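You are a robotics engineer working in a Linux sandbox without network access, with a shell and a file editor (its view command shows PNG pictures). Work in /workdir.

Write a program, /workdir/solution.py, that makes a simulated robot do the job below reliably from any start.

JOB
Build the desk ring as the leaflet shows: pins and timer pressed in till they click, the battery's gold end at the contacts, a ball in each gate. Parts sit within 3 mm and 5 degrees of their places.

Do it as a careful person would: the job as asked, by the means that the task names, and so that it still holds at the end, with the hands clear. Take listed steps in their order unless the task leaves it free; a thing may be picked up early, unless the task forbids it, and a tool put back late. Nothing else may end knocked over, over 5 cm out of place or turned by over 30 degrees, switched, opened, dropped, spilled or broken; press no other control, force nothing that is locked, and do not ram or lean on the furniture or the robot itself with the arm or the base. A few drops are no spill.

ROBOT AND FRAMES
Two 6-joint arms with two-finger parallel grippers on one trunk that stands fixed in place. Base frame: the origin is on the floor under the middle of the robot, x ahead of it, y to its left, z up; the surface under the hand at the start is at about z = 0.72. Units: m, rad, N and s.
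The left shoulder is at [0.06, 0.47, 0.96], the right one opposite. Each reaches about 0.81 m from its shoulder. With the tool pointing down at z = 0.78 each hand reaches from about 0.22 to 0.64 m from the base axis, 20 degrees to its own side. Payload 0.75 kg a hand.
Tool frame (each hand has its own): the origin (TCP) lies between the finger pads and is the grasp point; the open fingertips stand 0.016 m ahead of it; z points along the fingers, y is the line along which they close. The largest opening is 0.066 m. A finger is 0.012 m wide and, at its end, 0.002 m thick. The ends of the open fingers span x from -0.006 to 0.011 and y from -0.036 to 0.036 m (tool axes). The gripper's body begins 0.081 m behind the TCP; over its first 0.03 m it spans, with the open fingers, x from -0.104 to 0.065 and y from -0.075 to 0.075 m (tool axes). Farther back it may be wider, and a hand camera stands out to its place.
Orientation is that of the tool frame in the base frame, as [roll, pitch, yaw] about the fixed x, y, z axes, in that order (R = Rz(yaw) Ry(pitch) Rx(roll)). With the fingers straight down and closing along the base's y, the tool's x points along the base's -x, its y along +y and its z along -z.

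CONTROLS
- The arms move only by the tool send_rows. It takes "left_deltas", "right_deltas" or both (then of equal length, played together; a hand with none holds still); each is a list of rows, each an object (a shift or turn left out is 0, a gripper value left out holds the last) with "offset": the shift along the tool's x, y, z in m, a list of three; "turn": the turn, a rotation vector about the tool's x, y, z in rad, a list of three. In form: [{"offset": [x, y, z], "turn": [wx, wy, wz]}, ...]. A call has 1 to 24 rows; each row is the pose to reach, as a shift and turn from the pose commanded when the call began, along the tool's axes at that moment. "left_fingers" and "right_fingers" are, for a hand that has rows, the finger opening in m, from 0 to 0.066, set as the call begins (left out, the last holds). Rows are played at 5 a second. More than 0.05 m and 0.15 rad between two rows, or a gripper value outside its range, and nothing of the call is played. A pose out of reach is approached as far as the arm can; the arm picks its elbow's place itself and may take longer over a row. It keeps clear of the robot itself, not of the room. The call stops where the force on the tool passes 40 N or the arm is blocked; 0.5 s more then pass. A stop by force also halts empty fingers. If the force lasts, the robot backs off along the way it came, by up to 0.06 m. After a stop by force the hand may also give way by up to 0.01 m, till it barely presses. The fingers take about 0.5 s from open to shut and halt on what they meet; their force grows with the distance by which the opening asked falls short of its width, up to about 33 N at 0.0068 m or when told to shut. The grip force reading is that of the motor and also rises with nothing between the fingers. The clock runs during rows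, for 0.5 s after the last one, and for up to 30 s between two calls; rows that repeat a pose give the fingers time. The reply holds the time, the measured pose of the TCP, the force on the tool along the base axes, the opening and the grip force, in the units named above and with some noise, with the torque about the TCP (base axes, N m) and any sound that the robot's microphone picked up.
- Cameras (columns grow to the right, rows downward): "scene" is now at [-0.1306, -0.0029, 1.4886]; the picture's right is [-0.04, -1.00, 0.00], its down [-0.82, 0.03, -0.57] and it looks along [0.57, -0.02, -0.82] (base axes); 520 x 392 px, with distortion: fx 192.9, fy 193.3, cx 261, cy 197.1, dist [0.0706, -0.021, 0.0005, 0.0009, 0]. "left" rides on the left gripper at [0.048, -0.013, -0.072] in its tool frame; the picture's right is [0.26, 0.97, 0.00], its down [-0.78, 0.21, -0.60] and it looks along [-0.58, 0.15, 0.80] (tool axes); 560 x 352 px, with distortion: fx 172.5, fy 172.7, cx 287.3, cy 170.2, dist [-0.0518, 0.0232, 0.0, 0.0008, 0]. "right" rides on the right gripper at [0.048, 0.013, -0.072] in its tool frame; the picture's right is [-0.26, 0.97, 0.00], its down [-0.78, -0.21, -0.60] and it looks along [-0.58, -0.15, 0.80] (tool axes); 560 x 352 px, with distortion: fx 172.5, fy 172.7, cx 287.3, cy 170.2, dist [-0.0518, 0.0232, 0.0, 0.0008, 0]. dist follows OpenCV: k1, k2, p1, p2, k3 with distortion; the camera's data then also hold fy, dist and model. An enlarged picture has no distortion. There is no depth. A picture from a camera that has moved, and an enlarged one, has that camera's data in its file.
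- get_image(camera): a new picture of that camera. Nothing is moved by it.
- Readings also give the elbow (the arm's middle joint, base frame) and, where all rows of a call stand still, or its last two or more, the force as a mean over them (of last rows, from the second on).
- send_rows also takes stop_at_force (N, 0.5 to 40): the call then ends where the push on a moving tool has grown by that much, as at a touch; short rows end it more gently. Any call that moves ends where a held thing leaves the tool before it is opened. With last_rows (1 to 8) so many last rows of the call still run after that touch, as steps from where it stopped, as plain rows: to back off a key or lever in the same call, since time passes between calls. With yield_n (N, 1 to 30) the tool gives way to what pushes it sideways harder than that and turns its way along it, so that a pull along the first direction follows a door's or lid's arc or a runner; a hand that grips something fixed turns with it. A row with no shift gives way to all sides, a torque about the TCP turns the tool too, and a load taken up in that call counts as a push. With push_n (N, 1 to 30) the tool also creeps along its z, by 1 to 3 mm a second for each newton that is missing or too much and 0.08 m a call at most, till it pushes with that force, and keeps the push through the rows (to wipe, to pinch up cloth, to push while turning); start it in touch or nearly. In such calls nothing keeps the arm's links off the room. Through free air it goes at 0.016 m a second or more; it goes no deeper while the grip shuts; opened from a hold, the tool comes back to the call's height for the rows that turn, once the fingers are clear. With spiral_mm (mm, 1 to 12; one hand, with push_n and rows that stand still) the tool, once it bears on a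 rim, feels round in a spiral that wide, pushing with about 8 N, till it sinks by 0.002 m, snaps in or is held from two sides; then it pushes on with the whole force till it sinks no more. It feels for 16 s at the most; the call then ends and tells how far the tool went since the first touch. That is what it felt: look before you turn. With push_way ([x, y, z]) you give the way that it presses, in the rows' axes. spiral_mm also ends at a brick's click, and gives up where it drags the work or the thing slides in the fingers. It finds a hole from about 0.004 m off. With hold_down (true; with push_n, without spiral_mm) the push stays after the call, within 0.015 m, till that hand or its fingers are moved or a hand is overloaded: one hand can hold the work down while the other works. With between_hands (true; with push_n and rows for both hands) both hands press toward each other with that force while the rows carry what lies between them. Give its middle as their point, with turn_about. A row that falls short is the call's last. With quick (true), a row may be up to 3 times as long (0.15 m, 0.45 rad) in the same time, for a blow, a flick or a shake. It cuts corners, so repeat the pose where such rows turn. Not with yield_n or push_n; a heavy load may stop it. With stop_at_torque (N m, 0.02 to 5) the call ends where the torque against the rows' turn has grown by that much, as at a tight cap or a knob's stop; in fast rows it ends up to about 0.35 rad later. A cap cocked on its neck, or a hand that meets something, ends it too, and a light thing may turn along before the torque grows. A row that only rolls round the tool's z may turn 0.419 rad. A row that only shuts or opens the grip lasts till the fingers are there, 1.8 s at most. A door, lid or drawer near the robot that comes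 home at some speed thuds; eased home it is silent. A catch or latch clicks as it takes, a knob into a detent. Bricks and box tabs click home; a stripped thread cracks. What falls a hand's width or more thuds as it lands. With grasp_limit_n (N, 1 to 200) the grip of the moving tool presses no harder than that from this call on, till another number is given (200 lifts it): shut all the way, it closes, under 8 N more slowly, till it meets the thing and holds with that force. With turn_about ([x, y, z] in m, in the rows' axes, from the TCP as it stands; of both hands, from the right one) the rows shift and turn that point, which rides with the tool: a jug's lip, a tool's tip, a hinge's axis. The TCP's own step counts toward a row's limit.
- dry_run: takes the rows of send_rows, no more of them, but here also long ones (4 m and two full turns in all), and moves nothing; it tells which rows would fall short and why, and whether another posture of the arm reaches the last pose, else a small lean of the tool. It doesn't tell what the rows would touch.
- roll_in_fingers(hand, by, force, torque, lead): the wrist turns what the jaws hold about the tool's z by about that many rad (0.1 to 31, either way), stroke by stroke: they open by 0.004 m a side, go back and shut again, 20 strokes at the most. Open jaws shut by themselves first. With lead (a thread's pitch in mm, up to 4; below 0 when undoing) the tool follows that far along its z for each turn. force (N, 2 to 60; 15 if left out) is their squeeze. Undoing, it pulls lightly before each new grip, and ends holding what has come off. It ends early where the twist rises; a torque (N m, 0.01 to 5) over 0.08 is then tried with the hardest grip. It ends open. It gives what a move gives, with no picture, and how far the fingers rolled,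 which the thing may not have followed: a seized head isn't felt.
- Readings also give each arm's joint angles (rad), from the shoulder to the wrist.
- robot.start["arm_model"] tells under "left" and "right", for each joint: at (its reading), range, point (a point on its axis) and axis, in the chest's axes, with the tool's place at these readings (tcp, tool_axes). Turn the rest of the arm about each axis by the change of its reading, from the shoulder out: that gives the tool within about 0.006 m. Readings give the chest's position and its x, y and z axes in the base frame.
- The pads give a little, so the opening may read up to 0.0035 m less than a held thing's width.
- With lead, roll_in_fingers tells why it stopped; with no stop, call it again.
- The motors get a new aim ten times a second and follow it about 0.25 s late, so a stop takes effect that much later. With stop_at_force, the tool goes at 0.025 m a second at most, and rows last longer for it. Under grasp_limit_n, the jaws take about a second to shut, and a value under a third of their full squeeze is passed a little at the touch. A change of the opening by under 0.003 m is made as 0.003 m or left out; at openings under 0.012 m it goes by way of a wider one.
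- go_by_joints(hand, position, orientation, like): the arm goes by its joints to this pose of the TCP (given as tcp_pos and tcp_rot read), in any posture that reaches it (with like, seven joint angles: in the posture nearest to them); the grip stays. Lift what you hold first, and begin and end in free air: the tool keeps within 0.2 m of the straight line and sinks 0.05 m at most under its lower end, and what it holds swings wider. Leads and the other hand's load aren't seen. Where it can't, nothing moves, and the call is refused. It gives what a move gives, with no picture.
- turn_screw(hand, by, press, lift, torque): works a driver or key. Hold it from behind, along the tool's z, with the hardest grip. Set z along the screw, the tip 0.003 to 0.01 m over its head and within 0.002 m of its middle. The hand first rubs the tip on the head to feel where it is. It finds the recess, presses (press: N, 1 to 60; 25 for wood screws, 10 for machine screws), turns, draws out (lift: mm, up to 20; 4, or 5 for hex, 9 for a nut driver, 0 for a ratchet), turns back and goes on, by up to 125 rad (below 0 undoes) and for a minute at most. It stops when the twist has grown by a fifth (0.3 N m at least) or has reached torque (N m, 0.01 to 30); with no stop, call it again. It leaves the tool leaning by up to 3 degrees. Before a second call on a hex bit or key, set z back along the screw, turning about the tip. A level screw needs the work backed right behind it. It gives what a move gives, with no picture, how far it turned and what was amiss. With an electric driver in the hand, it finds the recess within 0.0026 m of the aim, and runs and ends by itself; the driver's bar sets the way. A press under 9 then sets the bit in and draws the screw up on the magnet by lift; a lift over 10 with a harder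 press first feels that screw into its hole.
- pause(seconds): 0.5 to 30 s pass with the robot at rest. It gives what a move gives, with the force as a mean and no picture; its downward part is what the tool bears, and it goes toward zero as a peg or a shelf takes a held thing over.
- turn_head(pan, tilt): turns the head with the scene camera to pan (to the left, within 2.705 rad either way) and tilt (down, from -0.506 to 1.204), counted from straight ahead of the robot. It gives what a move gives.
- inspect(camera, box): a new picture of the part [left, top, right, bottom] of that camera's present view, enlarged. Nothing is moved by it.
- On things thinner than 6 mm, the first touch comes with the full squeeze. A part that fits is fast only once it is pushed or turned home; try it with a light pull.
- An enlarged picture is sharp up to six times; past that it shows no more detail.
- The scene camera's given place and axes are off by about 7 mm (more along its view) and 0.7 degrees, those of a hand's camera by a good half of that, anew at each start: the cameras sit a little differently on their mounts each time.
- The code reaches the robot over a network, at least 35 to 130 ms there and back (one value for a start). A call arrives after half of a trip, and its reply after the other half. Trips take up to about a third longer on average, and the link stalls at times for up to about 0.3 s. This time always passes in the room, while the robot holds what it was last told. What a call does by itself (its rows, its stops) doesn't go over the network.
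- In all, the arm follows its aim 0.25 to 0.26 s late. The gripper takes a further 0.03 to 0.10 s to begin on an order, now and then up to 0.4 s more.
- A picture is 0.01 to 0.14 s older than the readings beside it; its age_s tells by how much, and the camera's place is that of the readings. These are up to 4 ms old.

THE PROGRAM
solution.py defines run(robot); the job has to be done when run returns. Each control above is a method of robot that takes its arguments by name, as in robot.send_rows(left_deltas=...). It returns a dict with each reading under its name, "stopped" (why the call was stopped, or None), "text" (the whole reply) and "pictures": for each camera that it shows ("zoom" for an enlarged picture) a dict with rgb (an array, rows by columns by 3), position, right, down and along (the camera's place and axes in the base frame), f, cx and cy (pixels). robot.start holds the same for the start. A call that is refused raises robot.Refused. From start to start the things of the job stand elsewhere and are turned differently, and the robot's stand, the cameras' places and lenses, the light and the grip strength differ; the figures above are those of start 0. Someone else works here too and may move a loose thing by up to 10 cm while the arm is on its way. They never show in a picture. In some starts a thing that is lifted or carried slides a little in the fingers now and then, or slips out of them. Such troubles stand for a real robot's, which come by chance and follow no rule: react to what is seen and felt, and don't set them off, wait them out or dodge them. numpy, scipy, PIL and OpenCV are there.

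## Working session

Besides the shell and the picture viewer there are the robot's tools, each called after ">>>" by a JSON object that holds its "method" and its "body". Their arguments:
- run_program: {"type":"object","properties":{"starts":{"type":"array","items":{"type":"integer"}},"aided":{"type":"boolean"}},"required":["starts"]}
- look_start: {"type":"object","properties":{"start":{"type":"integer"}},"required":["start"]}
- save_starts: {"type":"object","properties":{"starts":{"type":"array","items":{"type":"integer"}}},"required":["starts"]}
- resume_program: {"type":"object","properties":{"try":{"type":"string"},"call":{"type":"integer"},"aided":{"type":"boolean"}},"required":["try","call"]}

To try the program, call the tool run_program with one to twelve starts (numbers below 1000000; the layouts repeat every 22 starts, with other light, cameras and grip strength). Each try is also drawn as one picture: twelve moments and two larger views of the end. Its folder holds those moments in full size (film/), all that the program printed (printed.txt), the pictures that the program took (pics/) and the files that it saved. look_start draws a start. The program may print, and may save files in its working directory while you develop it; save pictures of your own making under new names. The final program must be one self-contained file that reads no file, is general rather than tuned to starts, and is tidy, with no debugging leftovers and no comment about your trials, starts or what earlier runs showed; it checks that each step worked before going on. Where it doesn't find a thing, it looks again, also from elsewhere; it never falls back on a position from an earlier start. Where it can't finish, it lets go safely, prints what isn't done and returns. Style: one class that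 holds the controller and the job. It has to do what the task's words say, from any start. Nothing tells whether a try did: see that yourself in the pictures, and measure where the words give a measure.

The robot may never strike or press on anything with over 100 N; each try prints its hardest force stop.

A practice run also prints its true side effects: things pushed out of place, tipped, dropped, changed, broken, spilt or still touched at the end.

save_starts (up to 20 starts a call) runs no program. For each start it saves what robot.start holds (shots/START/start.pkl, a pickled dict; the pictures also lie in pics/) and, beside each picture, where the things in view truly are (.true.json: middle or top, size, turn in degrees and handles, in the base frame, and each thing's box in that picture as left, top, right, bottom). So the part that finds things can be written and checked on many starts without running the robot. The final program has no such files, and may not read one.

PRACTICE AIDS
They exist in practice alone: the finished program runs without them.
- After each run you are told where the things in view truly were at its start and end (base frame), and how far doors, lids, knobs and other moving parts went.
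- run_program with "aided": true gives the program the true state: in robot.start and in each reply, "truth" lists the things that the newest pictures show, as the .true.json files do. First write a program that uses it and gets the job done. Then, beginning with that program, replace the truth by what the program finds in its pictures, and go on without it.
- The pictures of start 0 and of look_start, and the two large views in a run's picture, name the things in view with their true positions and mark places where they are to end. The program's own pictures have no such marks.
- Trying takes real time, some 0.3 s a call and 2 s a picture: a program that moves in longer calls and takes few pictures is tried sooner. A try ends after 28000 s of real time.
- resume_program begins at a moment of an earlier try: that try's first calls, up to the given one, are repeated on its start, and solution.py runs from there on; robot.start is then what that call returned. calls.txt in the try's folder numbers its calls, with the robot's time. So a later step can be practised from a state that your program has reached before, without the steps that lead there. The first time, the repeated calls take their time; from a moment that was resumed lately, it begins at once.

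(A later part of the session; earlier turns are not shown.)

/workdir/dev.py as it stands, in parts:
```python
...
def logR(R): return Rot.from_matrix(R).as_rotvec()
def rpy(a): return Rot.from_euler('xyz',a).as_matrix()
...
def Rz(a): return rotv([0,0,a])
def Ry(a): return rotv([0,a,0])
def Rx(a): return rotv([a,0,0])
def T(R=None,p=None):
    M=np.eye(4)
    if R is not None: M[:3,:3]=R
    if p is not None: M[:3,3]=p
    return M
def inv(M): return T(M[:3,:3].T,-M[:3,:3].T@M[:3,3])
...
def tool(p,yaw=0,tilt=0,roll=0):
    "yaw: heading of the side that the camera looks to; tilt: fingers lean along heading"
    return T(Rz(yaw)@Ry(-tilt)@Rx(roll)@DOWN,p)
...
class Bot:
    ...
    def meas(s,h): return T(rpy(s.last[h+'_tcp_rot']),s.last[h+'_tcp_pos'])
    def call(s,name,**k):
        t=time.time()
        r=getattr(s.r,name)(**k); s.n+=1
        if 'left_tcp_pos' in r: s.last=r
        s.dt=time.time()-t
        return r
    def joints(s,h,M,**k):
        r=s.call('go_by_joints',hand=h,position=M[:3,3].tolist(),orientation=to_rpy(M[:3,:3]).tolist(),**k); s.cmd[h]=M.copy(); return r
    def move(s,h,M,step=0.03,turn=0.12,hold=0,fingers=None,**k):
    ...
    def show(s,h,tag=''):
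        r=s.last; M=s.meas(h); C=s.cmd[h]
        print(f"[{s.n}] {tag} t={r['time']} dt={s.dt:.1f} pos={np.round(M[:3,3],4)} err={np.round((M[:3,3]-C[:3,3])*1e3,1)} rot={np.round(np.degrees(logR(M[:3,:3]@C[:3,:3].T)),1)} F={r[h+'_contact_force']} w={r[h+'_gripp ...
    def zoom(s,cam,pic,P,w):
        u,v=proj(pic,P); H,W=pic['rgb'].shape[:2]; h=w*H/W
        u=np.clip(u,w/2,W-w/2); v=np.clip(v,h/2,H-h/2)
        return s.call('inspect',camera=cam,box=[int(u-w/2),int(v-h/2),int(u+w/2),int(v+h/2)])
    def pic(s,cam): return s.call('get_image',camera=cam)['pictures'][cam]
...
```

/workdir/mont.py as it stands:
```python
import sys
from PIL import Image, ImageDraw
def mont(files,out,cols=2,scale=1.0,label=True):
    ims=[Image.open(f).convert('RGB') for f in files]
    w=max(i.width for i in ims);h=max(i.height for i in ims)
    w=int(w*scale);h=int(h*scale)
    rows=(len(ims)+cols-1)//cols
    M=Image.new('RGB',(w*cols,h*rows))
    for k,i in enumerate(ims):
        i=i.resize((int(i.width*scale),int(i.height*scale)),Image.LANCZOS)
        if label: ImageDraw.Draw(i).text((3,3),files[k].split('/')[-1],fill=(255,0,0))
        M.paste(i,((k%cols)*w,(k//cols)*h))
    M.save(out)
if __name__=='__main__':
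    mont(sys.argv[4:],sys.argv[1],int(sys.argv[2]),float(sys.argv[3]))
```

>>> {"method": "run_program", "body": {"starts": [0], "aided": true}}

```text
start 0: the program ran to its end; ended at 75 s after 87 calls; force stops 0; side effects: none; picture: runs/006_start0/film.png
truly, at the start (base frame, m): ring board middle [0.513, -0.058, 0.732], turned -88.0 degrees; coil block middle [0.663, -0.323, 0.743], turned -24.0 degrees; gate block middle [0.507, -0.302, 0.735], turned -94.0 degrees; coil block middle [0.492, -0.413, 0.743], turned -90.0 degrees; gate block middle [0.652, -0.475, 0.735], turned 59.0 degrees; grey ring curve middle [0.354, 0.29, 0.734], turned 103.0 degrees; green ring curve middle [0.479, 0.17, 0.734], turned -97.0 degrees; grey ring curve middle [0.705, 0.232, 0.734], turned 6.0 degrees; green ring curve middle [0.541, 0.366, 0.734], turned 66.0 degrees; runner ball middle [0.332, -0.289, 0.728], turned 8.0 degrees; battery pack middle [0.576, 0.151, 0.729], turned -41.0 degrees; ring pin middle [0.416, -0.233, 0.74], turned -89.0 degrees; ring pin middle [0.581, -0.296, 0.728], turned -145.0 degrees; ring pin middle [0.418, -0.329, 0.74], turned -89.0 degrees; ring pin middle [0.419, -0.377, 0.74], turned -89.0 degrees; lap timer middle [0.344, -0.482, 0.731], turned 28.0 degrees
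truly, at the end (base frame, m): ring board middle [0.513, -0.058, 0.732], turned -88.0 degrees; coil block middle [0.663, -0.323, 0.743], turned -24.0 degrees; gate block middle [0.507, -0.302, 0.735], turned -94.0 degrees; coil block middle [0.492, -0.413, 0.743], turned -90.0 degrees; gate block middle [0.652, -0.475, 0.735], turned 59.0 degrees; grey ring curve middle [0.354, 0.29, 0.734], turned 103.0 degrees; green ring curve middle [0.479, 0.17, 0.734], turned -97.0 degrees; grey ring curve middle [0.705, 0.232, 0.734], turned 6.0 degrees; green ring curve middle [0.541, 0.366, 0.734], turned 66.0 degrees; runner ball middle [0.308, -0.24, 0.728], turned 101.0 degrees; runner ball middle [0.332, -0.289, 0.728], turned 8.0 degrees; battery pack middle [0.576, 0.151, 0.729], turned -41.0 degrees; ring pin middle [0.416, -0.233, 0.74], turned -89.0 degrees; ring pin middle [0.418, -0.329, 0.74], turned -89.0 degrees; ring pin middle [0.419, -0.377, 0.74], turned -89.0 degrees; lap timer middle [0.344, -0.482, 0.731], turned 28.0 degrees
4 -103.5] rot=[ -0.3 -32.6  -4.7] F=[2.5, 0.9, 0.5] w=0.0659 g=0.0 stop=None pics=[]
[39] tray t=33.3 dt=0.9 pos=[ 0.3098 -0.4929  0.8134] err=[ -61.1 -100.   -91.5] rot=[  7.9 -11.  -73.3] F=[2.4, 0.7, -0.3] w=0.0659 g=0.0 stop=None pics=[]
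[42] pin t=36.2 dt=2.5 pos=[ 0.4599 -0.661   0.7709] err=[-114.4 -352.   -55.3] rot=[  8.4 -11.  -73. ] F=[-2.4, 1.3, 1.0] w=0.0659 g=0.1 stop=None pics=[]
[45] pin t=38.5 dt=1.9 pos=[ 0.4635 -0.673   0.7707] err=[-123.2 -363.5  -55.5] rot=[  8.4 -11.1 -72.9] F=[-2.3, 2.6, 0.1] w=0.0659 g=0.2 stop=None pics=[]
[48] board t=41.1 dt=2.0 pos=[ 0.6404 -0.5208  0.8926] err=[ 146.9 -449.8  -15.1] rot=[  7.9 -11.  -72.8] F=[-5.8, 1.1, -0.1] w=0.0659 g=0.0 stop=None pics=[]
[51] board t=43.3 dt=2.0 pos=[ 0.6238 -0.529   0.8683] err=[ 125.7 -437.7  -37.1] rot=[  6.8  -9.4 -73.7] F=[5.9, -0.5, -1.4] w=0.0659 g=0.0 stop=None pics=[]
[54] board t=45.5 dt=1.6 pos=[ 0.6314 -0.5544  0.8881] err=[ 105.4 -462.4  -17.3] rot=[  7.8 -10.9 -73.3] F=[-5.0, 1.3, -0.6] w=0.0659 g=0.0 stop=None pics=[]
[58] curve t=50.0 dt=2.1 pos=[0.4924 0.187  0.8336] err=[-2.6  4.  -7.2] rot=[0.4 0.5 0.1] F=[-4.7, 2.5, 0.1] w=0.0659 g=0.0 stop=None pics=[]
[61] curve t=51.9 dt=1.6 pos=[0.4322 0.1875 0.8129] err=[ -3.3   4.5 -19.2] rot=[1.5 2.2 0.6] F=[2.4, -1.9, -1.1] w=0.0659 g=0.1 stop=None pics=[]
[64] curve t=54.5 dt=2.1 pos=[0.4635 0.2151 0.8261] err=[-5.   0.9 -6. ] rot=[0.8 0.5 0.1] F=[-3.5, 1.2, 1.0] w=0.0659 g=0.0 stop=None pics=[]
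[67] curve t=57.0 dt=2.0 pos=[0.5012 0.1907 0.8318] err=[-2.7  3.6 -6.5] rot=[0.5 1.  0.5] F=[-5.0, 2.2, -0.1] w=0.0659 g=0.1 stop=None pics=[]
[70] curve2 t=61.4 dt=3.3 pos=[0.3664 0.3036 0.8281] err=[ -3.6   0.6 -12.7] rot=[ 0.9  1.4 -0.8] F=[3.2, -1.7, -2.0] w=0.0659 g=0.1 stop=None pics=[]
[73] curve2 t=63.3 dt=1.5 pos=[0.3015 0.3064 0.821 ] err=[-1.3  3.4 -7. ] rot=[0.9 1.3 1. ] F=[2.2, -2.3, -1.6] w=0.0659 g=0.0 stop=None pics=[]
[76] curve2 t=65.3 dt=1.7 pos=[0.3162 0.3221 0.8202] err=[-23.4 -18.8  -7.8] rot=[ 1.4  0.6 31.8] F=[1.8, -1.6, -1.0] w=0.0659 g=0.0 stop=None pics=[]
[79] curve2 t=69.7 dt=4.5 pos=[0.3437 0.2431 0.8288] err=[ 22.7 -15.7  -3.3] rot=[ 0.5 -0.1 31.5] F=[-3.1, 1.9, 0.5] w=0.0659 g=0.0 stop=None pics=[]
[82] bat t=72.4 dt=2.1 pos=[0.6097 0.2978 0.8196] err=[ 32.5 133.8  -7.8] rot=[ 0.9  0.6 32.2] F=[-6.2, 1.6, 0.9] w=0.0659 g=0.1 stop=None pics=[]
[85] bat t=75.2 dt=2.4 pos=[0.5867 0.3145 0.7948] err=[ 18.  124.9 -24.7] rot=[ 1.7  2.2 32.3] F=[4.8, -1.7, -2.4] w=0.0659 g=0.1 stop=None pics=[]
```

```bash
cd /workdir; head -16 runs/006_start0/printed.txt | cut -c1-200
```

```text
[3] gate t=5.3 dt=1.7 pos=[ 0.5187 -0.3157  0.8259] err=[-5.2 -0.7 -5.9] rot=[-0.4  0.5 -0.2] F=[-5.2, -0.9, 0.7] w=0.0659 g=0.0 stop=None pics=[]
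[6] gate t=7.5 dt=1.6 pos=[ 0.4661 -0.3187  0.8101] err=[ -3.8  -3.7 -15.4] rot=[-1.   2.2 -0.5] F=[3.2, 1.4, -1.4] w=0.0659 g=0.0 stop=None pics=[]
[9] gate t=10.4 dt=2.1 pos=[ 0.5012 -0.3413  0.8201] err=[-5.3  0.  -5.4] rot=[-0.4  0.8 -0.2] F=[-3.2, -0.1, 1.3] w=0.0659 g=0.0 stop=None pics=[]
[12] gate t=15.3 dt=3.6 pos=[ 0.4788 -0.2746  0.8194] err=[-3.3 -3.  -6.1] rot=[-0.5  0.7  0.5] F=[-2.3, -1.7, -0.5] w=0.0659 g=0.0 stop=None pics=[]
[15] coil t=16.9 dt=1.2 pos=[ 0.4619 -0.3822  0.8174] err=[ -5.2   0.4 -16.1] rot=[-0.8  2.1 -0.1] F=[3.3, 0.9, -1.8] w=0.0659 g=0.0 stop=None pics=[]
[18] coil t=20.0 dt=2.4 pos=[ 0.5044 -0.4256  0.8345] err=[-4.5  0.4 -5.3] rot=[-0.1  0.6 -0.2] F=[-4.3, 0.4, 0.3] w=0.0659 g=0.0 stop=None pics=[]
[21] coil t=22.1 dt=1.6 pos=[ 0.4511 -0.4273  0.821 ] err=[ -3.8  -1.3 -12.5] rot=[-0.3  2.  -0.3] F=[3.5, 0.1, -1.3] w=0.0659 g=0.1 stop=None pics=[]
[24] coil t=25.1 dt=3.0 pos=[ 0.4874 -0.4509  0.8287] err=[-4.1  1.4 -4.8] rot=[-0.   0.8 -0.2] F=[-3.4, 0.8, 0.5] w=0.0659 g=0.1 stop=None pics=[]
[27] timer t=27.5 dt=2.2 pos=[ 0.3624 -0.4859  0.8184] err=[-2.6 -0.4 -9.4] rot=[0.3 1.3 0. ] F=[3.2, -0.6, -1.9] w=0.0659 g=0.0 stop=None pics=[]
[30] timer t=29.4 dt=1.6 pos=[ 0.3096 -0.5133  0.8123] err=[-1.5  0.9 -5.6] rot=[-0.1  1.2  0.8] F=[3.3, -1.8, -2.3] w=0.0659 g=0.1 stop=None pics=[]
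[33] timer t=31.4 dt=1.8 pos=[ 0.3113 -0.4928  0.8137] err=[ -3.8 -37.5  -7.8] rot=[-0.7 -2.9 56.8] F=[1.7, 0.0, 0.0] w=0.0659 g=0.0 stop=None pics=[]
[36] tray t=32.3 dt=0.9 pos=[ 0.3102 -0.4924  0.8133] err=[ -65.  -149.4 -103.5] rot=[ -0.3 -32.6  -4.7] F=[2.5, 0.9, 0.5] w=0.0659 g=0.0 stop=None pics=[]
[39] tray t=33.3 dt=0.9 pos=[ 0.3098 -0.4929  0.8134] err=[ -61.1 -100.   -91.5] rot=[  7.9 -11.  -73.3] F=[2.4, 0.7, -0.3] w=0.0659 g=0.0 stop=None pics=[]
[42] pin t=36.2 dt=2.5 pos=[ 0.4599 -0.661   0.7709] err=[-114.4 -352.   -55.3] rot=[  8.4 -11.  -73. ] F=[-2.4, 1.3, 1.0] w=0.0659 g=0.1 stop=None pics=[]
[45] pin t=38.5 dt=1.9 pos=[ 0.4635 -0.673   0.7707] err=[-123.2 -363.5  -55.5] rot=[  8.4 -11.1 -72.9] F=[-2.3, 2.6, 0.1] w=0.0659 g=0.2 stop=None pics=[]
[48] board t=41.1 dt=2.0 pos=[ 0.6404 -0.5208  0.8926] err=[ 146.9 -449.8  -15.1] rot=[  7.9 -11.  -72.8] F=[-5.8, 1.1, -0.1] w=0.0659 g=0.0 stop=None pics=[]
```

```bash
cd /workdir; python3 mont.py tmp/m.png 3 1.0 $(ls runs/006_start0/pics/*zoom.png | head -11) $(ls runs/006_start0/pics/*zoom.png | sed -n '19,24p')
```

```text
(no output)
```

View /workdir/tmp/m.png

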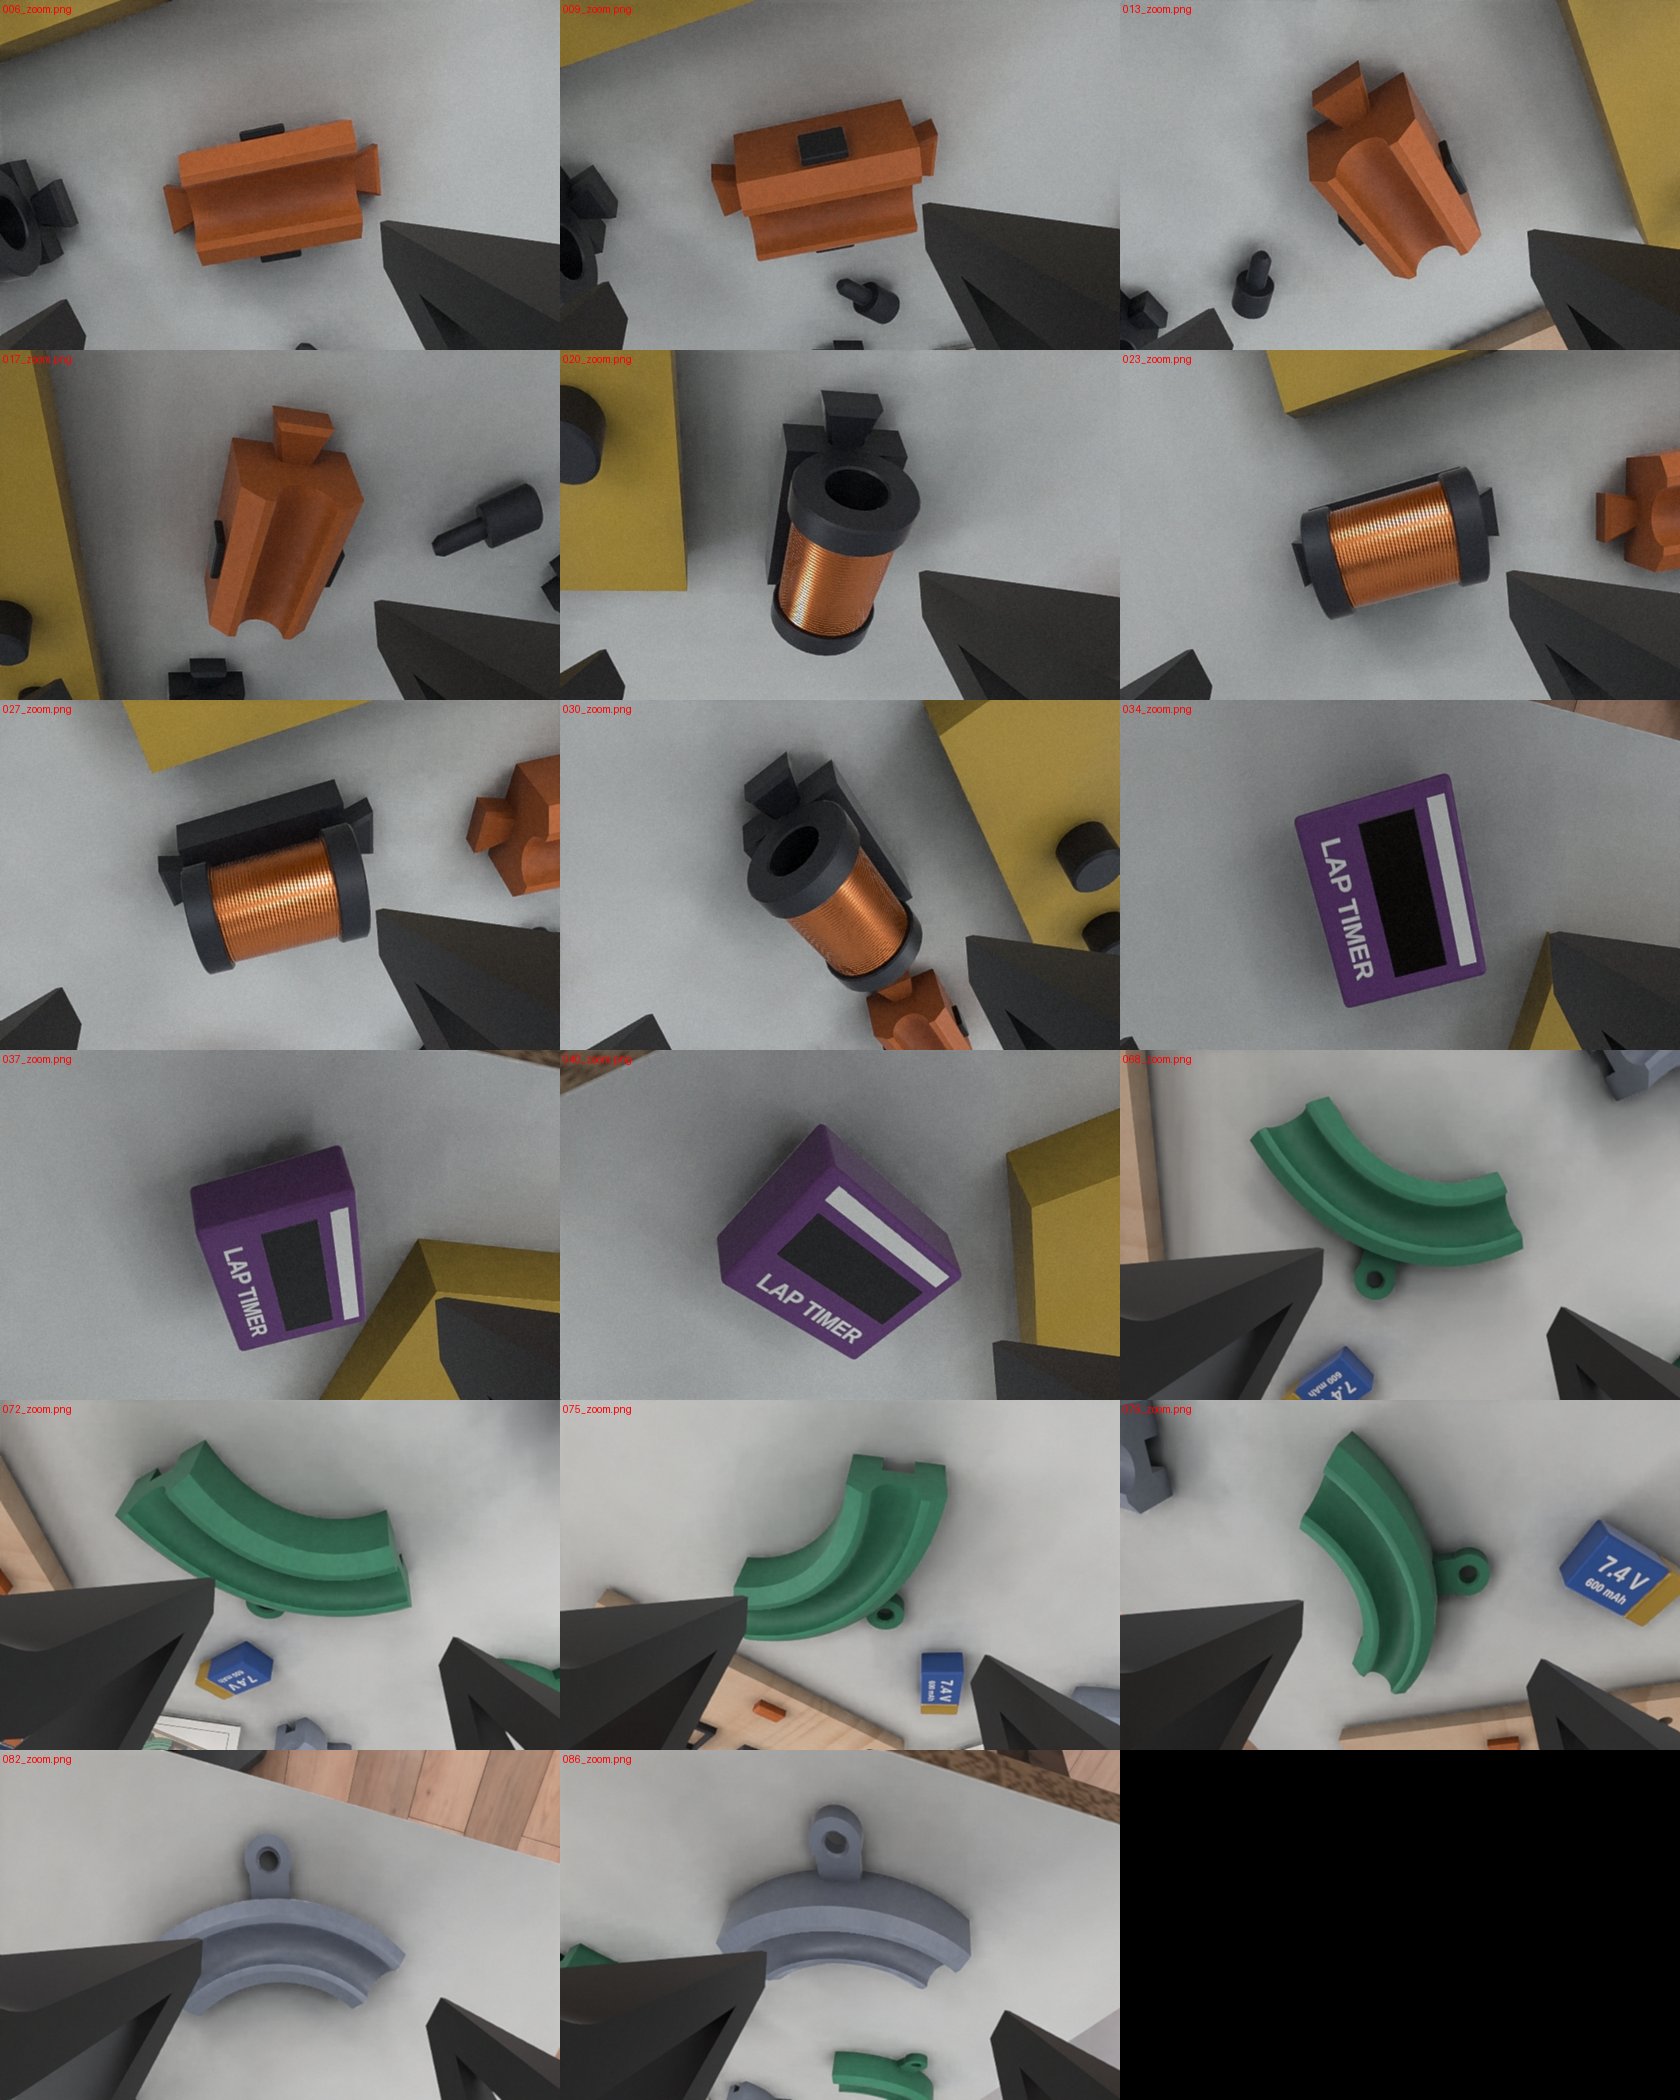

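```bash
cd /workdir; cat >> dev.py <<'E'
class Kin:
    L1,L2,L3,BEND=np.hypot(.3,.06),0.3,0.1997,np.arctan2(.06,.3)
    LO=np.array([-3.05,-1.81,0.2,-3.05,-1.83,-3.05]); HI=np.array([3.05,1.22,3.1,3.05,2.19,3.05])
    def __init__(s,h):
        s.s=1 if h=='right' else -1; s.sh=np.array([0.06,-0.47*s.s,0.96])
    def fk(s,q):
        A=Rz(s.s*q[0]); e=s.sh+A@Ry(q[1]+s.BEND-np.pi/2)@[s.L1,0,0]
        F=A@Ry(q[1]+q[2]-np.pi/2); w=e+F[:,0]*s.L2
        R=F@Rx(s.s*q[3])@Ry(q[4])@Rx(s.s*q[5])@Ry(np.pi/2)
        return T(R,w+R[:,2]*s.L3)
    def ik(s,M):
        w=M[:3,3]-M[:3,2]*s.L3-s.sh; d=np.linalg.norm(w)
        if d>=s.L1+s.L2: return None
        hd=np.arctan2(w[1],w[0]); el=np.arcsin(w[2]/d)
        a=np.arccos((s.L1**2+d*d-s.L2**2)/(2*s.L1*d)); b=np.pi-np.arccos((s.L1**2+s.L2**2-d*d)/(2*s.L1*s.L2))
        q1=np.pi/2-s.BEND-el-a; q2=b+s.BEND
        W=(Rz(hd)@Ry(q1+q2-np.pi/2)).T@M[:3,:3]@Ry(-np.pi/2)
        return np.array([s.s*hd,q1,q2,s.s*np.arctan2(W[1,0],-W[2,0]),np.arccos(np.clip(W[0,0],-1,1)),s.s*np.arctan2(W[0,1],W[0,2])])
KIN={h:Kin(h) for h in('left','right')}
def q6(r,h): return np.delete(np.array(r[h+'_joint angles']),2)
E
python3 - <<'E'
import pickle
from dev import *
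np.set_printoptions(precision=4,suppress=True,linewidth=160)
for s in range(0,20,3):
    d=pickle.load(open(f'shots/{s}/start.pkl','rb'))
    for h in ('left','right'):
        M=T(rpy(d[h+'_tcp_rot']),d[h+'_tcp_pos']); q=KIN[h].ik(M)
        print(s,h,q-q6(d,h),(KIN[h].fk(q)-M).max().round(6),d['arm_model'][h]['point'][1],d['chest position'])
    print([ (c,d['pictures'][c]['f'],d['pictures'][c]['cx'],d['pictures'][c]['cy'],d['pictures'][c]['rgb'].shape) for c in d['pictures']])
    for h in ('left','right'):
        M=T(rpy(d[h+'_tcp_rot']),d[h+'_tcp_pos']); p=d['pictures'][h]
        print('   ',M[:3,:3].T@(p['position']-M[:3,3]),M[:3,:3].T@p['along'],M[:3,:3].T@p['right'],p['dist'])
E
cat > solution.py <<'E'
import sys; sys.path.insert(0,'/workdir')
from dev import *
import pickle
np.set_printoptions(precision=1,suppress=True,linewidth=160)
def run(robot):
    b=Bot(robot); log=[]
    b.joints('left',tool([0.3,0.62,1.0])); 
    h='right'
    b.joints(h,tool([0.32,-0.5,0.85],0.5,0.4))
    D=inv(b.cmd[h])@tool([0.315,-0.455,0.82],np.radians(-62),0.4)
    r=robot.dry_run(right_deltas=[{'offset':D[:3,3].tolist(),'turn':logR(D[:3,:3]).tolist()}]); print(r)
    r=b.move(h,tool([0.315,-0.455,0.82],np.radians(-62),0.4)); print(r['text'])
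    def rec(tag):
        qc=KIN[h].ik(b.cmd[h]); qm=KIN[h].ik(b.meas(h))
        log.append((tag,b.last['time'],qc,qm,b.last[h+'_contact_force']))
        print(tag,b.last['time'],(qm-qc)*1e3,(qm-log[0][3])*1e3,np.array(b.last[h+'_contact_force']))
    M0=tool([0.48,-0.12,0.86],0.5,0.1)
    b.joints(h,M0); rec('go')
    for t in (0.5,1,2,4,8):
        b.call('pause',seconds=t); rec('pause')
    q0=KIN[h].ik(M0)
    for sg in (1,-1):
      for a in (0.005,0.01,0.02,0.03,0.05,0.045,0.04,0.03,0.02,0.01,0.0):
        b.move(h,KIN[h].fk(q0+sg*a)); rec(f'{sg*a:+.3f}')
    pickle.dump(log,open('log.pkl','wb'))
E
```

```text
0 left [-0.0004 -0.002   0.0043 -0.0016 -0.0026  0.0018] 0.0 [0.06, 0.47, 0.0] [-0.0001, -0.0001, 0.9599]
0 right [ 0.0012 -0.002   0.0025 -0.0012 -0.0024  0.0016] 0.0 [0.06, -0.47, 0.0] [-0.0001, -0.0001, 0.9599]
[('scene', 192.9, 261.0, 197.1, (392, 520, 3)), ('right', 172.5, 287.3, 170.2, (352, 560, 3)), ('left', 172.5, 287.3, 170.2, (352, 560, 3))]
    [ 0.0486 -0.0133 -0.0726] [-0.5752  0.1537  0.8034] [ 0.2571  0.9663 -0.0008] [-0.0518  0.0232  0.      0.0008  0.    ]
    [ 0.0482  0.012  -0.0727] [-0.5757 -0.1515  0.8035] [-0.2553  0.9669 -0.0004] [-0.0518  0.0232  0.      0.0008  0.    ]
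3 left [-0.0003 -0.002   0.0032 -0.0005 -0.0009  0.0003] 0.0 [0.06, 0.47, 0.0] [0.0, 0.0001, 0.96]
3 right [-0.0001 -0.0013  0.0037 -0.0005 -0.0012  0.0003] 0.0 [0.06, -0.47, 0.0] [0.0, 0.0001, 0.96]
[('scene', 226.9, 261.0, 197.1, (392, 520, 3)), ('right', 172.5, 287.3, 170.2, (352, 560, 3)), ('left', 172.5, 287.3, 170.2, (352, 560, 3))]
    [ 0.0485 -0.0127 -0.0726] [-0.5766  0.1531  0.8025] [ 0.2564  0.9666 -0.0002] [-0.0518  0.0232  0.      0.0008  0.    ]
    [ 0.0486  0.0132 -0.0728] [-0.5758 -0.1528  0.8032] [-0.2556  0.9668  0.0008] [-0.0518  0.0232  0.      0.0008  0.    ]
6 left [ 0.0007 -0.001   0.0015 -0.0006 -0.0011  0.0012] 0.0 [0.06, 0.47, 0.0] [0.0001, 0.0, 0.96]
6 right [ 0.0005 -0.0008  0.0017 -0.001  -0.0002  0.0008] 0.0 [0.06, -0.47, 0.0] [0.0001, 0.0, 0.96]
[('scene', 260.8, 261.0, 197.1, (392, 520, 3)), ('right', 172.5, 287.3, 170.2, (352, 560, 3)), ('left', 172.5, 287.3, 170.2, (352, 560, 3))]
    [ 0.048  -0.0128 -0.0727] [-0.5769  0.1528  0.8025] [0.2564 0.9665 0.0002] [-0.0518  0.0232  0.      0.0008  0.    ]
    [ 0.0479  0.0129 -0.0727] [-0.576  -0.1533  0.8029] [-0.2564  0.9666  0.0007] [-0.0518  0.0232  0.      0.0008  0.    ]
9 left [ 0.0009 -0.0015  0.0013 -0.0024  0.0005  0.0012] 0.0 [0.06, 0.47, 0.0] [-0.0, 0.0001, 0.9601]
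9 right [-0.0007 -0.003   0.0045 -0.0003 -0.0016  0.0007] 0.0 [0.06, -0.47, 0.0] [-0.0, 0.0001, 0.9601]
[('scene', 206.3, 261.0, 197.1, (392, 520, 3)), ('right', 172.5, 287.3, 170.2, (352, 560, 3)), ('left', 172.5, 287.3, 170.2, (352, 560, 3))]
    [ 0.0486 -0.0125 -0.0729] [-0.5764  0.1496  0.8034] [0.2549 0.967  0.0028] [-0.0518  0.0232  0.      0.0008  0.    ]
    [ 0.0486  0.0125 -0.0724] [-0.5761 -0.1552  0.8025] [-0.2561  0.9666  0.0032] [-0.0518  0.0232  0.      0.0008  0.    ]
12 left [ 0.0005 -0.0026  0.0042 -0.0015 -0.0028  0.001 ] 0.0 [0.06, 0.47, 0.0] [0.0001, -0.0002, 0.9601]
12 right [-0.0003 -0.003   0.0026 -0.0009 -0.0026  0.0021] 0.0 [0.06, -0.47, 0.0] [0.0001, -0.0002, 0.9601]
[('scene', 243.8, 261.0, 197.1, (392, 520, 3)), ('right', 172.5, 287.3, 170.2, (352, 560, 3)), ('left', 172.5, 287.3, 170.2, (352, 560, 3))]
    [ 0.0484 -0.0128 -0.0727] [-0.5774  0.1524  0.8021] [0.2562 0.9666 0.0007] [-0.0518  0.0232  0.      0.0008  0.    ]
    [ 0.0488  0.0127 -0.0726] [-0.5765 -0.1531  0.8027] [-0.2558  0.9667  0.0008] [-0.0518  0.0232  0.      0.0008  0.    ]
15 left [ 0.0005 -0.0024  0.0046  0.0004 -0.0024  0.0006] 0.0 [0.06, 0.47, 0.0] [-0.0, 0.0, 0.9599]
15 right [ 0.0003 -0.0019  0.0009 -0.0013 -0.0013  0.0025] 0.0 [0.06, -0.47, 0.0] [-0.0, 0.0, 0.9599]
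[('scene', 224.6, 261.0, 197.1, (392, 520, 3)), ('right', 172.5, 287.3, 170.2, (352, 560, 3)), ('left', 172.5, 287.3, 170.2, (352, 560, 3))]
    [ 0.048  -0.0125 -0.0724] [-0.5767  0.154   0.8024] [0.2582 0.9661 0.    ] [-0.0518  0.0232  0.      0.0008  0.    ]
    [ 0.0484  0.013  -0.0726] [-0.5778 -0.1513  0.8021] [-0.2538  0.9673 -0.0003] [-0.0518  0.0232  0.      0.0008  0.    ]
18 left [-0.0003 -0.0018  0.0034 -0.0005 -0.0012  0.001 ] 0.0 [0.06, 0.47, 0.0] [-0.0001, -0.0001, 0.96]
18 right [ 0.0016 -0.002   0.0034 -0.0019 -0.001   0.0013] 0.0 [0.06, -0.47, 0.0] [-0.0001, -0.0001, 0.96]
[('scene', 231.7, 261.0, 197.1, (392, 520, 3)), ('right', 172.5, 287.3, 170.2, (352, 560, 3)), ('left', 172.5, 287.3, 170.2, (352, 560, 3))]
    [ 0.0477 -0.0128 -0.0728] [-0.5762  0.1539  0.8026] [ 0.2565  0.9666 -0.0013] [-0.0518  0.0232  0.      0.0008  0.    ]
    [ 0.0478  0.0132 -0.0725] [-0.5762 -0.151   0.8032] [-0.2555  0.9668 -0.0015] [-0.0518  0.0232  0.      0.0008  0.    ]
```

>>> {"method": "run_program", "body": {"starts": [0], "aided": true}}

```text
start 0: the program ran to its end; ended at 47 s after 32 calls; force stops 0; side effects: none; picture: runs/007_start0/film.png
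truly, at the start (base frame, m): ring board middle [0.513, -0.058, 0.732], turned -88.0 degrees; coil block middle [0.663, -0.323, 0.743], turned -24.0 degrees; gate block middle [0.507, -0.302, 0.735], turned -94.0 degrees; coil block middle [0.492, -0.413, 0.743], turned -90.0 degrees; gate block middle [0.652, -0.475, 0.735], turned 59.0 degrees; grey ring curve middle [0.354, 0.29, 0.734], turned 103.0 degrees; green ring curve middle [0.479, 0.17, 0.734], turned -97.0 degrees; grey ring curve middle [0.705, 0.232, 0.734], turned 6.0 degrees; green ring curve middle [0.541, 0.366, 0.734], turned 66.0 degrees; runner ball middle [0.332, -0.289, 0.728], turned 8.0 degrees; battery pack middle [0.576, 0.151, 0.729], turned -41.0 degrees; ring pin middle [0.416, -0.233, 0.74], turned -89.0 degrees; ring pin middle [0.581, -0.296, 0.728], turned -145.0 degrees; ring pin middle [0.418, -0.329, 0.74], turned -89.0 degrees; ring pin middle [0.419, -0.377, 0.74], turned -89.0 degrees; lap timer middle [0.344, -0.482, 0.731], turned 28.0 degrees
truly, at the end (base frame, m): ring board middle [0.513, -0.058, 0.732], turned -88.0 degrees; coil block middle [0.663, -0.323, 0.743], turned -24.0 degrees; gate block middle [0.507, -0.302, 0.735], turned -94.0 degrees; coil block middle [0.492, -0.413, 0.743], turned -90.0 degrees; gate block middle [0.652, -0.475, 0.735], turned 59.0 degrees; grey ring curve middle [0.354, 0.29, 0.734], turned 103.0 degrees; green ring curve middle [0.479, 0.17, 0.734], turned -97.0 degrees; grey ring curve middle [0.705, 0.232, 0.734], turned 6.0 degrees; green ring curve middle [0.541, 0.366, 0.734], turned 66.0 degrees; runner ball middle [0.332, -0.289, 0.728], turned 8.0 degrees; battery pack middle [0.576, 0.151, 0.729], turned -41.0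 degrees; ring pin middle [0.416, -0.233, 0.74], turned -89.0 degrees; ring pin middle [0.581, -0.296, 0.728], turned -145.0 degrees; ring pin middle [0.418, -0.329, 0.74], turned -89.0 degrees; ring pin middle [0.419, -0.377, 0.74], turned -89.0 degrees; lap timer middle [0.344, -0.482, 0.731], turned 28.0 degrees
4 -0.1]
pause 13.1 [-1.7  4.7 15.8 -5.6 -6.1  5.3] [ 0.3  2.3 -6.   1.1  3.5 -0.2] [-3.7 -2.9  0.5]
pause 15.6 [-0.9  5.7 14.2 -5.6 -5.5  6.1] [ 1.2  3.3 -7.5  1.   4.   0.6] [-2.8 -2.5  0.4]
pause 20.2 [-0.4  6.8 12.6 -5.5 -5.   4.6] [ 1.7  4.4 -9.1  1.2  4.5 -0.9] [-2.  -1.9 -0.4]
pause 28.8 [ 0.3  9.5  9.9 -5.3 -4.1  5.1] [  2.3   7.1 -11.9   1.3   5.5  -0.3] [-1.6 -2.4  0.5]
+0.005 29.6 [-3.3  7.8  5.1 -0.4 -1.2  1.7] [  3.8  10.4 -11.7  11.3  13.3   1.2] [-2.  -1.7  1.5]
+0.010 30.3 [-2.1  9.4  0.9 -3.6  0.3  2.3] [  9.9  17.  -10.8  13.1  19.9   6.8] [1.4 1.3 0.6]
+0.020 31.1 [-4.   2.1  5.3 -0.4 -8.1 -5.5] [18.1 19.7  3.5 26.3 21.5  9.1] [ 0.1 -0.7  0.3]
+0.030 31.9 [-4.4  7.3 -1.2 -1.8 -1.6 -7.8] [27.7 34.9  7.  34.8 37.9 16.7] [-0.5 -0.3  0.7]
+0.050 32.7 [-3.8  6.5 -3.3 -6.6 -1.7 -2.9] [48.2 54.1 24.9 50.1 57.9 41.7] [0.9 0.8 1.5]
+0.045 33.5 [ 2.1 13.2  0.6 -2.5  7.2  3.4] [49.2 55.8 23.8 49.2 61.7 42.9] [-3.3 -3.1  0.9]
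+0.040 34.3 [ 1.8 18.7  6.1  3.1  2.7  2.9] [43.9 56.3 24.3 49.8 52.3 37.4] [ 0.  -0.5 -0.2]
+0.030 35.2 [ 2.4 28.2  3.7  1.2  9.9 -0.3] [34.4 55.8 12.  37.9 49.4 24.3] [-2.1 -1.  -0.3]
+0.020 36.0 [ 2.  37.2 11.2  4.8  3.2  0.7] [24.  54.8  9.4 31.5 32.7 15.2] [-2.  -0.9 -1. ]
+0.010 36.8 [ 1.4 48.4  5.9  4.1 12.   3.2] [13.5 56.  -5.8 20.8 31.6  7.7] [-0.6 -0.9 -1.7]
+0.000 37.5 [ 1.6 50.6 10.7  5.5  6.  -2.4] [  3.6  48.2 -11.   12.2  15.5  -7.9] [ 0.5  0.4 -2. ]
-0.005 38.4 [ 4.  51.4  6.5 -0.8  7.1  2.4] [  1.   44.  -20.3   0.8  11.7  -8.1] [-0.5  0.3 -1.4]
-0.010 39.2 [ 4.5 49.2  5.3 -1.7  7.2  5.1] [ -3.5  36.8 -26.4  -5.1   6.7 -10.4] [ 2.4  1.2 -1.3]
-0.020 40.0 [ 3.3 44.9 17.3  3.8  2.6  3.9] [-14.7  22.5 -24.5  -9.6  -7.8 -21.6] [ 0.4  0.8 -2.5]
-0.030 40.8 [ 2.5 46.  17.6  6.6  0.6  0. ] [-25.5  13.6 -34.1 -16.8 -19.8 -35.5] [ 1.   0.1 -1.2]
-0.050 41.8 [ 4.5 49.7  5.6  1.1 10.4  4.4] [-43.4  -2.7 -66.2 -42.2 -30.  -51. ] [ 1.1  1.1 -1.6]
-0.045 42.5 [-2.3 42.9  0.9 -0.4  1.3 -1.8] [-45.3  -4.5 -65.9 -38.7 -34.1 -52.3] [ 5.3  3.3 -0.2]
-0.040 43.3 [-3.2 36.9  2.7 -1.7  0.3 -2.4] [-41.2  -5.5 -59.1 -35.  -30.1 -47.9] [ 0.5  0.7 -0.5]
-0.030 44.1 [-4.5 26.1 -4.2  0.4 -3.5 -9.1] [-32.4  -6.3 -56.  -22.9 -23.9 -44.6] [3.5 1.7 0. ]
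-0.020 45.0 [-5.  16.8  2.6  3.1 -2.3 -3. ] [-23.   -5.6 -39.1 -10.2 -12.7 -28.4] [-0.3 -0.1  0.2]
-0.010 45.8 [-2.2  7.   1.1 -5.5 -4.8 -0.6] [-10.1  -5.4 -30.7  -8.9  -5.3 -16.1] [-0.2 -0.5  0.5]
-0.000 46.5 [-3.9  5.5  2.4 -1.1 -7.7 -5.9] [ -1.9   3.1 -19.4   5.6   1.8 -11.4] [0.1 0.3 0.7]
```

```bash
cd /workdir; head -26 runs/007_start0/printed.txt | cut -c1-700 | grep -v -e '^left' -e '^chest'
```

```text
{'stopped': None, 'text': 'every row is in reach', 'every row is in reach': '', 'truth': [{'name': 'ring board', 'centre': [0.513, -0.058, 0.732], 'size': [0.244, 0.244, 0.024], 'yaw': -88.0, 'tilt': 0, 'foot_top_z': [0.72, 0.744]}, {'name': 'coil block', 'centre': [0.663, -0.323, 0.743], 'size': [0.074, 0.036, 0.047], 'yaw': -24.0, 'tilt': 0, 'foot_top_z': [0.72, 0.767]}, {'name': 'gate block', 'centre': [0.507, -0.302, 0.735], 'size': [0.074, 0.042, 0.029], 'yaw': -94.0, 'tilt': 0, 'foot_top_z': [0.72, 0.749]}, {'name': 'coil block', 'centre': [0.492, -0.413, 0.743], 'size': [0.074, 0.036, 0.047], 'yaw': -90.0, 'tilt': 0, 'foot_top_z': [0.72, 0.767]}, {'name': 'gate block', 'centre': [0.65
time: 8.1
right_tcp_pos: [0.3116, -0.4573, 0.8177]
right_tcp_rot: [-3.138, 0.396, 2.061]
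right_contact_force: [-2.7, -1.7, 0.5]
right_moment: [0.05, -0.09, 0.07]
right_gripper_width: 0.0659
right_grasp_force: 0.0
right_joint angles: [0.36, 0.044, 0.0, 2.545, -0.71, 0.628, 2.037]
right_elbow: [0.128, -0.444, 1.257]
right joints allow a turn about the tool's z of: [1.047, -5.061]
head pan, tilt: [-0.038, 0.965]
go 10.4 [-2.   2.4 21.8 -6.7 -9.6  5.5] [0. 0. 0. 0. 0. 0.] [-4.2 -3.9 -0.3]
pause 11.5 [-1.7  3.9 17.5 -6.7 -6.8  5.8] [ 0.4  1.5 -4.3  0.   2.7  0.3] [-4.8 -3.4 -0.1]
pause 13.1 [-1.7  4.7 15.8 -5.6 -6.1  5.3] [ 0.3  2.3 -6.   1.1  3.5 -0.2] [-3.7 -2.9  0.5]
pause 15.6 [-0.9  5.7 14.2 -5.6 -5.5  6.1] [ 1.2  3.3 -7.5  1.   4.   0.6] [-2.8 -2.5  0.4]
```

```bash
cd /workdir; cat > solution.py <<'E'
import sys; sys.path.insert(0,'/workdir')
from dev import *
import pickle
np.set_printoptions(precision=4,suppress=True,linewidth=160)
def run(robot):
    b=Bot(robot)
    b.joints('left',tool([0.35,0.45,1.0])); 
    h='right'
    b.joints(h,tool([0.40,-0.3,1.0],0,0))
    b.call('turn_head',pan=-0.5,tilt=0.7)
    for yaw in (0,np.pi/2,np.pi*0.95):
        b.joints(h,tool([0.40,-0.3,1.0],yaw+0.0,0))
        p=b.pic('scene'); b.zoom('scene',p,[0.4,-0.3,1.1],130)
    b.joints(h,tool([0.40,-0.3,1.0],0,1.0))
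    p=b.pic('scene'); b.zoom('scene',p,[0.32,-0.3,1.05],130)
    b.joints(h,tool([0.40,-0.3,1.0],np.pi/2,1.0))
    p=b.pic('scene'); b.zoom('scene',p,[0.4,-0.38,1.05],130)
    b.joints(h,tool([0.45,-0.35,1.15],0,1.2))
    for w in (0.066,0.045,0.025,0.0):
        b.move(h,b.cmd[h],fingers=w,hold=4); b.show(h)
        b.pic(h); b.call('inspect',camera=h,box=[190,100,390,226])
    # board: push at far edge towards the robot
    b.joints(h,tool([0.60,-0.12,0.85],0.5,0.45))
    b.move(h,tool([0.60,-0.11,0.78],0.5,0.45)); b.show(h)
    p=b.pic(h)
    r=b.move(h,tool([0.60,-0.11,0.73],0.5,0.45),step=0.004,stop_at_force=6); b.show(h); print(r['text'])
    p=b.pic(h)
    M=b.meas(h)
    D=inv(b.cmd[h])[:3,:3]
    r=b.call('send_rows',right_deltas=[{'offset':(D@[-0.004*i,0,0]).tolist()} for i in range(0,24)],push_n=12,push_way=(D@[0,0,-1]).tolist()); b.show(h); print(r['text'])
    p=b.pic(h)
    r=b.call('send_rows',right_deltas=[{'offset':(D@[0,0,0.03*i]).tolist()} for i in range(1,4)]); b.show(h)
    p=b.pic(h)
E
```

```text
(no output)
```

>>> {"method": "run_program", "body": {"starts": [0], "aided": true}}

```text
start 0: the program ran to its end; ended at 40 s after 40 calls; force stops 0; side effects: none; picture: runs/008_start0/film.png
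truly, at the start (base frame, m): ring board middle [0.513, -0.058, 0.732], turned -88.0 degrees; coil block middle [0.663, -0.323, 0.743], turned -24.0 degrees; gate block middle [0.507, -0.302, 0.735], turned -94.0 degrees; coil block middle [0.492, -0.413, 0.743], turned -90.0 degrees; gate block middle [0.652, -0.475, 0.735], turned 59.0 degrees; grey ring curve middle [0.354, 0.29, 0.734], turned 103.0 degrees; green ring curve middle [0.479, 0.17, 0.734], turned -97.0 degrees; grey ring curve middle [0.705, 0.232, 0.734], turned 6.0 degrees; green ring curve middle [0.541, 0.366, 0.734], turned 66.0 degrees; runner ball middle [0.332, -0.289, 0.728], turned 8.0 degrees; battery pack middle [0.576, 0.151, 0.729], turned -41.0 degrees; ring pin middle [0.416, -0.233, 0.74], turned -89.0 degrees; ring pin middle [0.581, -0.296, 0.728], turned -145.0 degrees; ring pin middle [0.418, -0.329, 0.74], turned -89.0 degrees; ring pin middle [0.419, -0.377, 0.74], turned -89.0 degrees; lap timer middle [0.344, -0.482, 0.731], turned 28.0 degrees
truly, at the end (base frame, m): ring board middle [0.509, -0.058, 0.732], turned -89.0 degrees; coil block middle [0.663, -0.323, 0.743], turned -24.0 degrees; gate block middle [0.507, -0.302, 0.735], turned -94.0 degrees; coil block middle [0.492, -0.413, 0.743], turned -90.0 degrees; grey ring curve middle [0.354, 0.29, 0.734], turned 103.0 degrees; green ring curve middle [0.479, 0.17, 0.734], turned -97.0 degrees; grey ring curve middle [0.705, 0.232, 0.734], turned 6.0 degrees; green ring curve middle [0.541, 0.366, 0.734], turned 66.0 degrees; runner ball middle [0.332, -0.289, 0.728], turned 8.0 degrees; battery pack middle [0.576, 0.151, 0.729], turned -41.0 degrees; ring pin middle [0.416, -0.233, 0.74], turned -89.0 degrees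; ring pin middle [0.581, -0.296, 0.728], turned -145.0 degrees; ring pin middle [0.418, -0.329, 0.74], turned -89.0 degrees; ring pin middle [0.419, -0.377, 0.74], turned -89.0 degrees; lap timer middle [0.344, -0.482, 0.731], turned 28.0 degrees; pin holder middle [0.393, -0.323, 0.73], turned -89.0 degrees
951 -0.1153  0.77  ] err=[ -4.9  -5.3 -10. ] rot=[-1.   1.2 -0.1] F=[-5.0, -3.8, 1.6] w=0.0 g=25.1 stop=None pics=[]
[35]  t=33.0 dt=1.8 pos=[ 0.5956 -0.1143  0.7528] err=[0. 0. 0.] rot=[0. 0. 0.] F=[-3.1, -2.4, -0.8] w=0.0 g=26.4 stop=stopped in row 7 (right hand): the force on the tool changed by as much as was asked; the commanded pose now lies on the row's line, as far along as the tool got pics=[]
time: 33.0
left_tcp_pos: [0.3495, 0.45, 0.9932]
left_tcp_rot: [-3.142, -0.019, -3.142]
left_contact_force: [-0.2, -1.4, 1.7]
left_moment: [0.01, 0.1, -0.02]
left_gripper_width: 0.0659
left_grasp_force: 0.1
left_joint angles: [0.068, -0.185, 0.0, 2.002, 0.002, 1.346, 0.068]
left_elbow: [0.063, 0.47, 1.2662]
right_tcp_pos: [0.5956, -0.1143, 0.7528]
right_tcp_rot: [-3.136, 0.42, -2.641]
right_contact_force: [-3.1, -2.4, -0.8]
right_moment: [0.06, -0.05, 0.03]
right_gripper_width: 0.0
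right_grasp_force: 26.4
right_joint angles: [0.6, 1.04, 0.0, 0.96, -0.07, 0.724, 0.143]
right_elbow: [0.298, -0.307, 1.0601]
right joints allow a turn about the tool's z of: [2.793, -3.142]
chest position: [-0.0001, -0.0001, 0.9599]
chest axes: [[1.0, 0.0, 0.0], [0.0, 1.0, 0.0], [0.0, 0.0, 1.0]]
head pan, tilt: [-0.499, 0.702]
stopped in row 7 (right hand): the force on the tool changed by as much as was asked; the commanded pose now lies on the row's line, as far along as the tool got
[37]  t=38.5 dt=6.2 pos=[ 0.5235 -0.1113  0.7531] err=[-72.1   3.    0.3] rot=[ 2.1 -3.2 -0.4] F=[7.6, -0.2, 14.2] w=0.0 g=26.0 stop=None pics=[]
time: 38.5
left_tcp_pos: [0.3492, 0.4501, 0.9928]
left_tcp_rot: [-3.142, -0.019, -3.14]
left_contact_force: [1.0, -0.4, 0.3]
left_moment: [0.0, 0.07, 0.03]
left_gripper_width: 0.0659
left_grasp_force: 0.2
left_joint angles: [0.068, -0.187, 0.0, 2.004, 0.0, 1.344, 0.068]
left_elbow: [0.063, 0.47, 1.2662]
right_tcp_pos: [0.5235, -0.1113, 0.7531]
right_tcp_rot: [-3.142, 0.486, -2.651]
right_contact_force: [7.6, -0.2, 14.2]
right_moment: [-0.04, -0.18, -0.04]
right_gripper_width: 0.0
right_grasp_force: 26.0
right_joint angles: [0.689, 0.829, 0.0, 1.422, -0.227, 0.422, 0.384]
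right_elbow: [0.262, -0.3042, 1.119]
right joints allow a turn about the tool's z of: [2.618, -3.491]
chest position: [-0.0002, -0.0001, 0.9599]
chest axes: [[1.0, 0.0, 0.0002], [0.0, 1.0, 0.0], [-0.0002, 0.0, 1.0]]
head pan, tilt: [-0.499, 0.702]
[39]  t=39.7 dt=1.3 pos=[ 0.5017 -0.1175  0.8017] err=[-93.9  -3.2  48.9] rot=[-0.8  0.7 -0.2] F=[1.4, 0.7, -2.1] w=0.0 g=25.1 stop=None pics=[]
```

```bash
cd /workdir; P=runs/008_start0/pics; python3 mont.py tmp/m.png 4 0.8 $(ls $P/*zoom.png | head -5) $(ls $P/*right.png | tail -n +2 | sed -n '1p;4,8p') $(ls $P/*zoom.png | sed -n '6p;8,9p')
```

```text
(no output)
```

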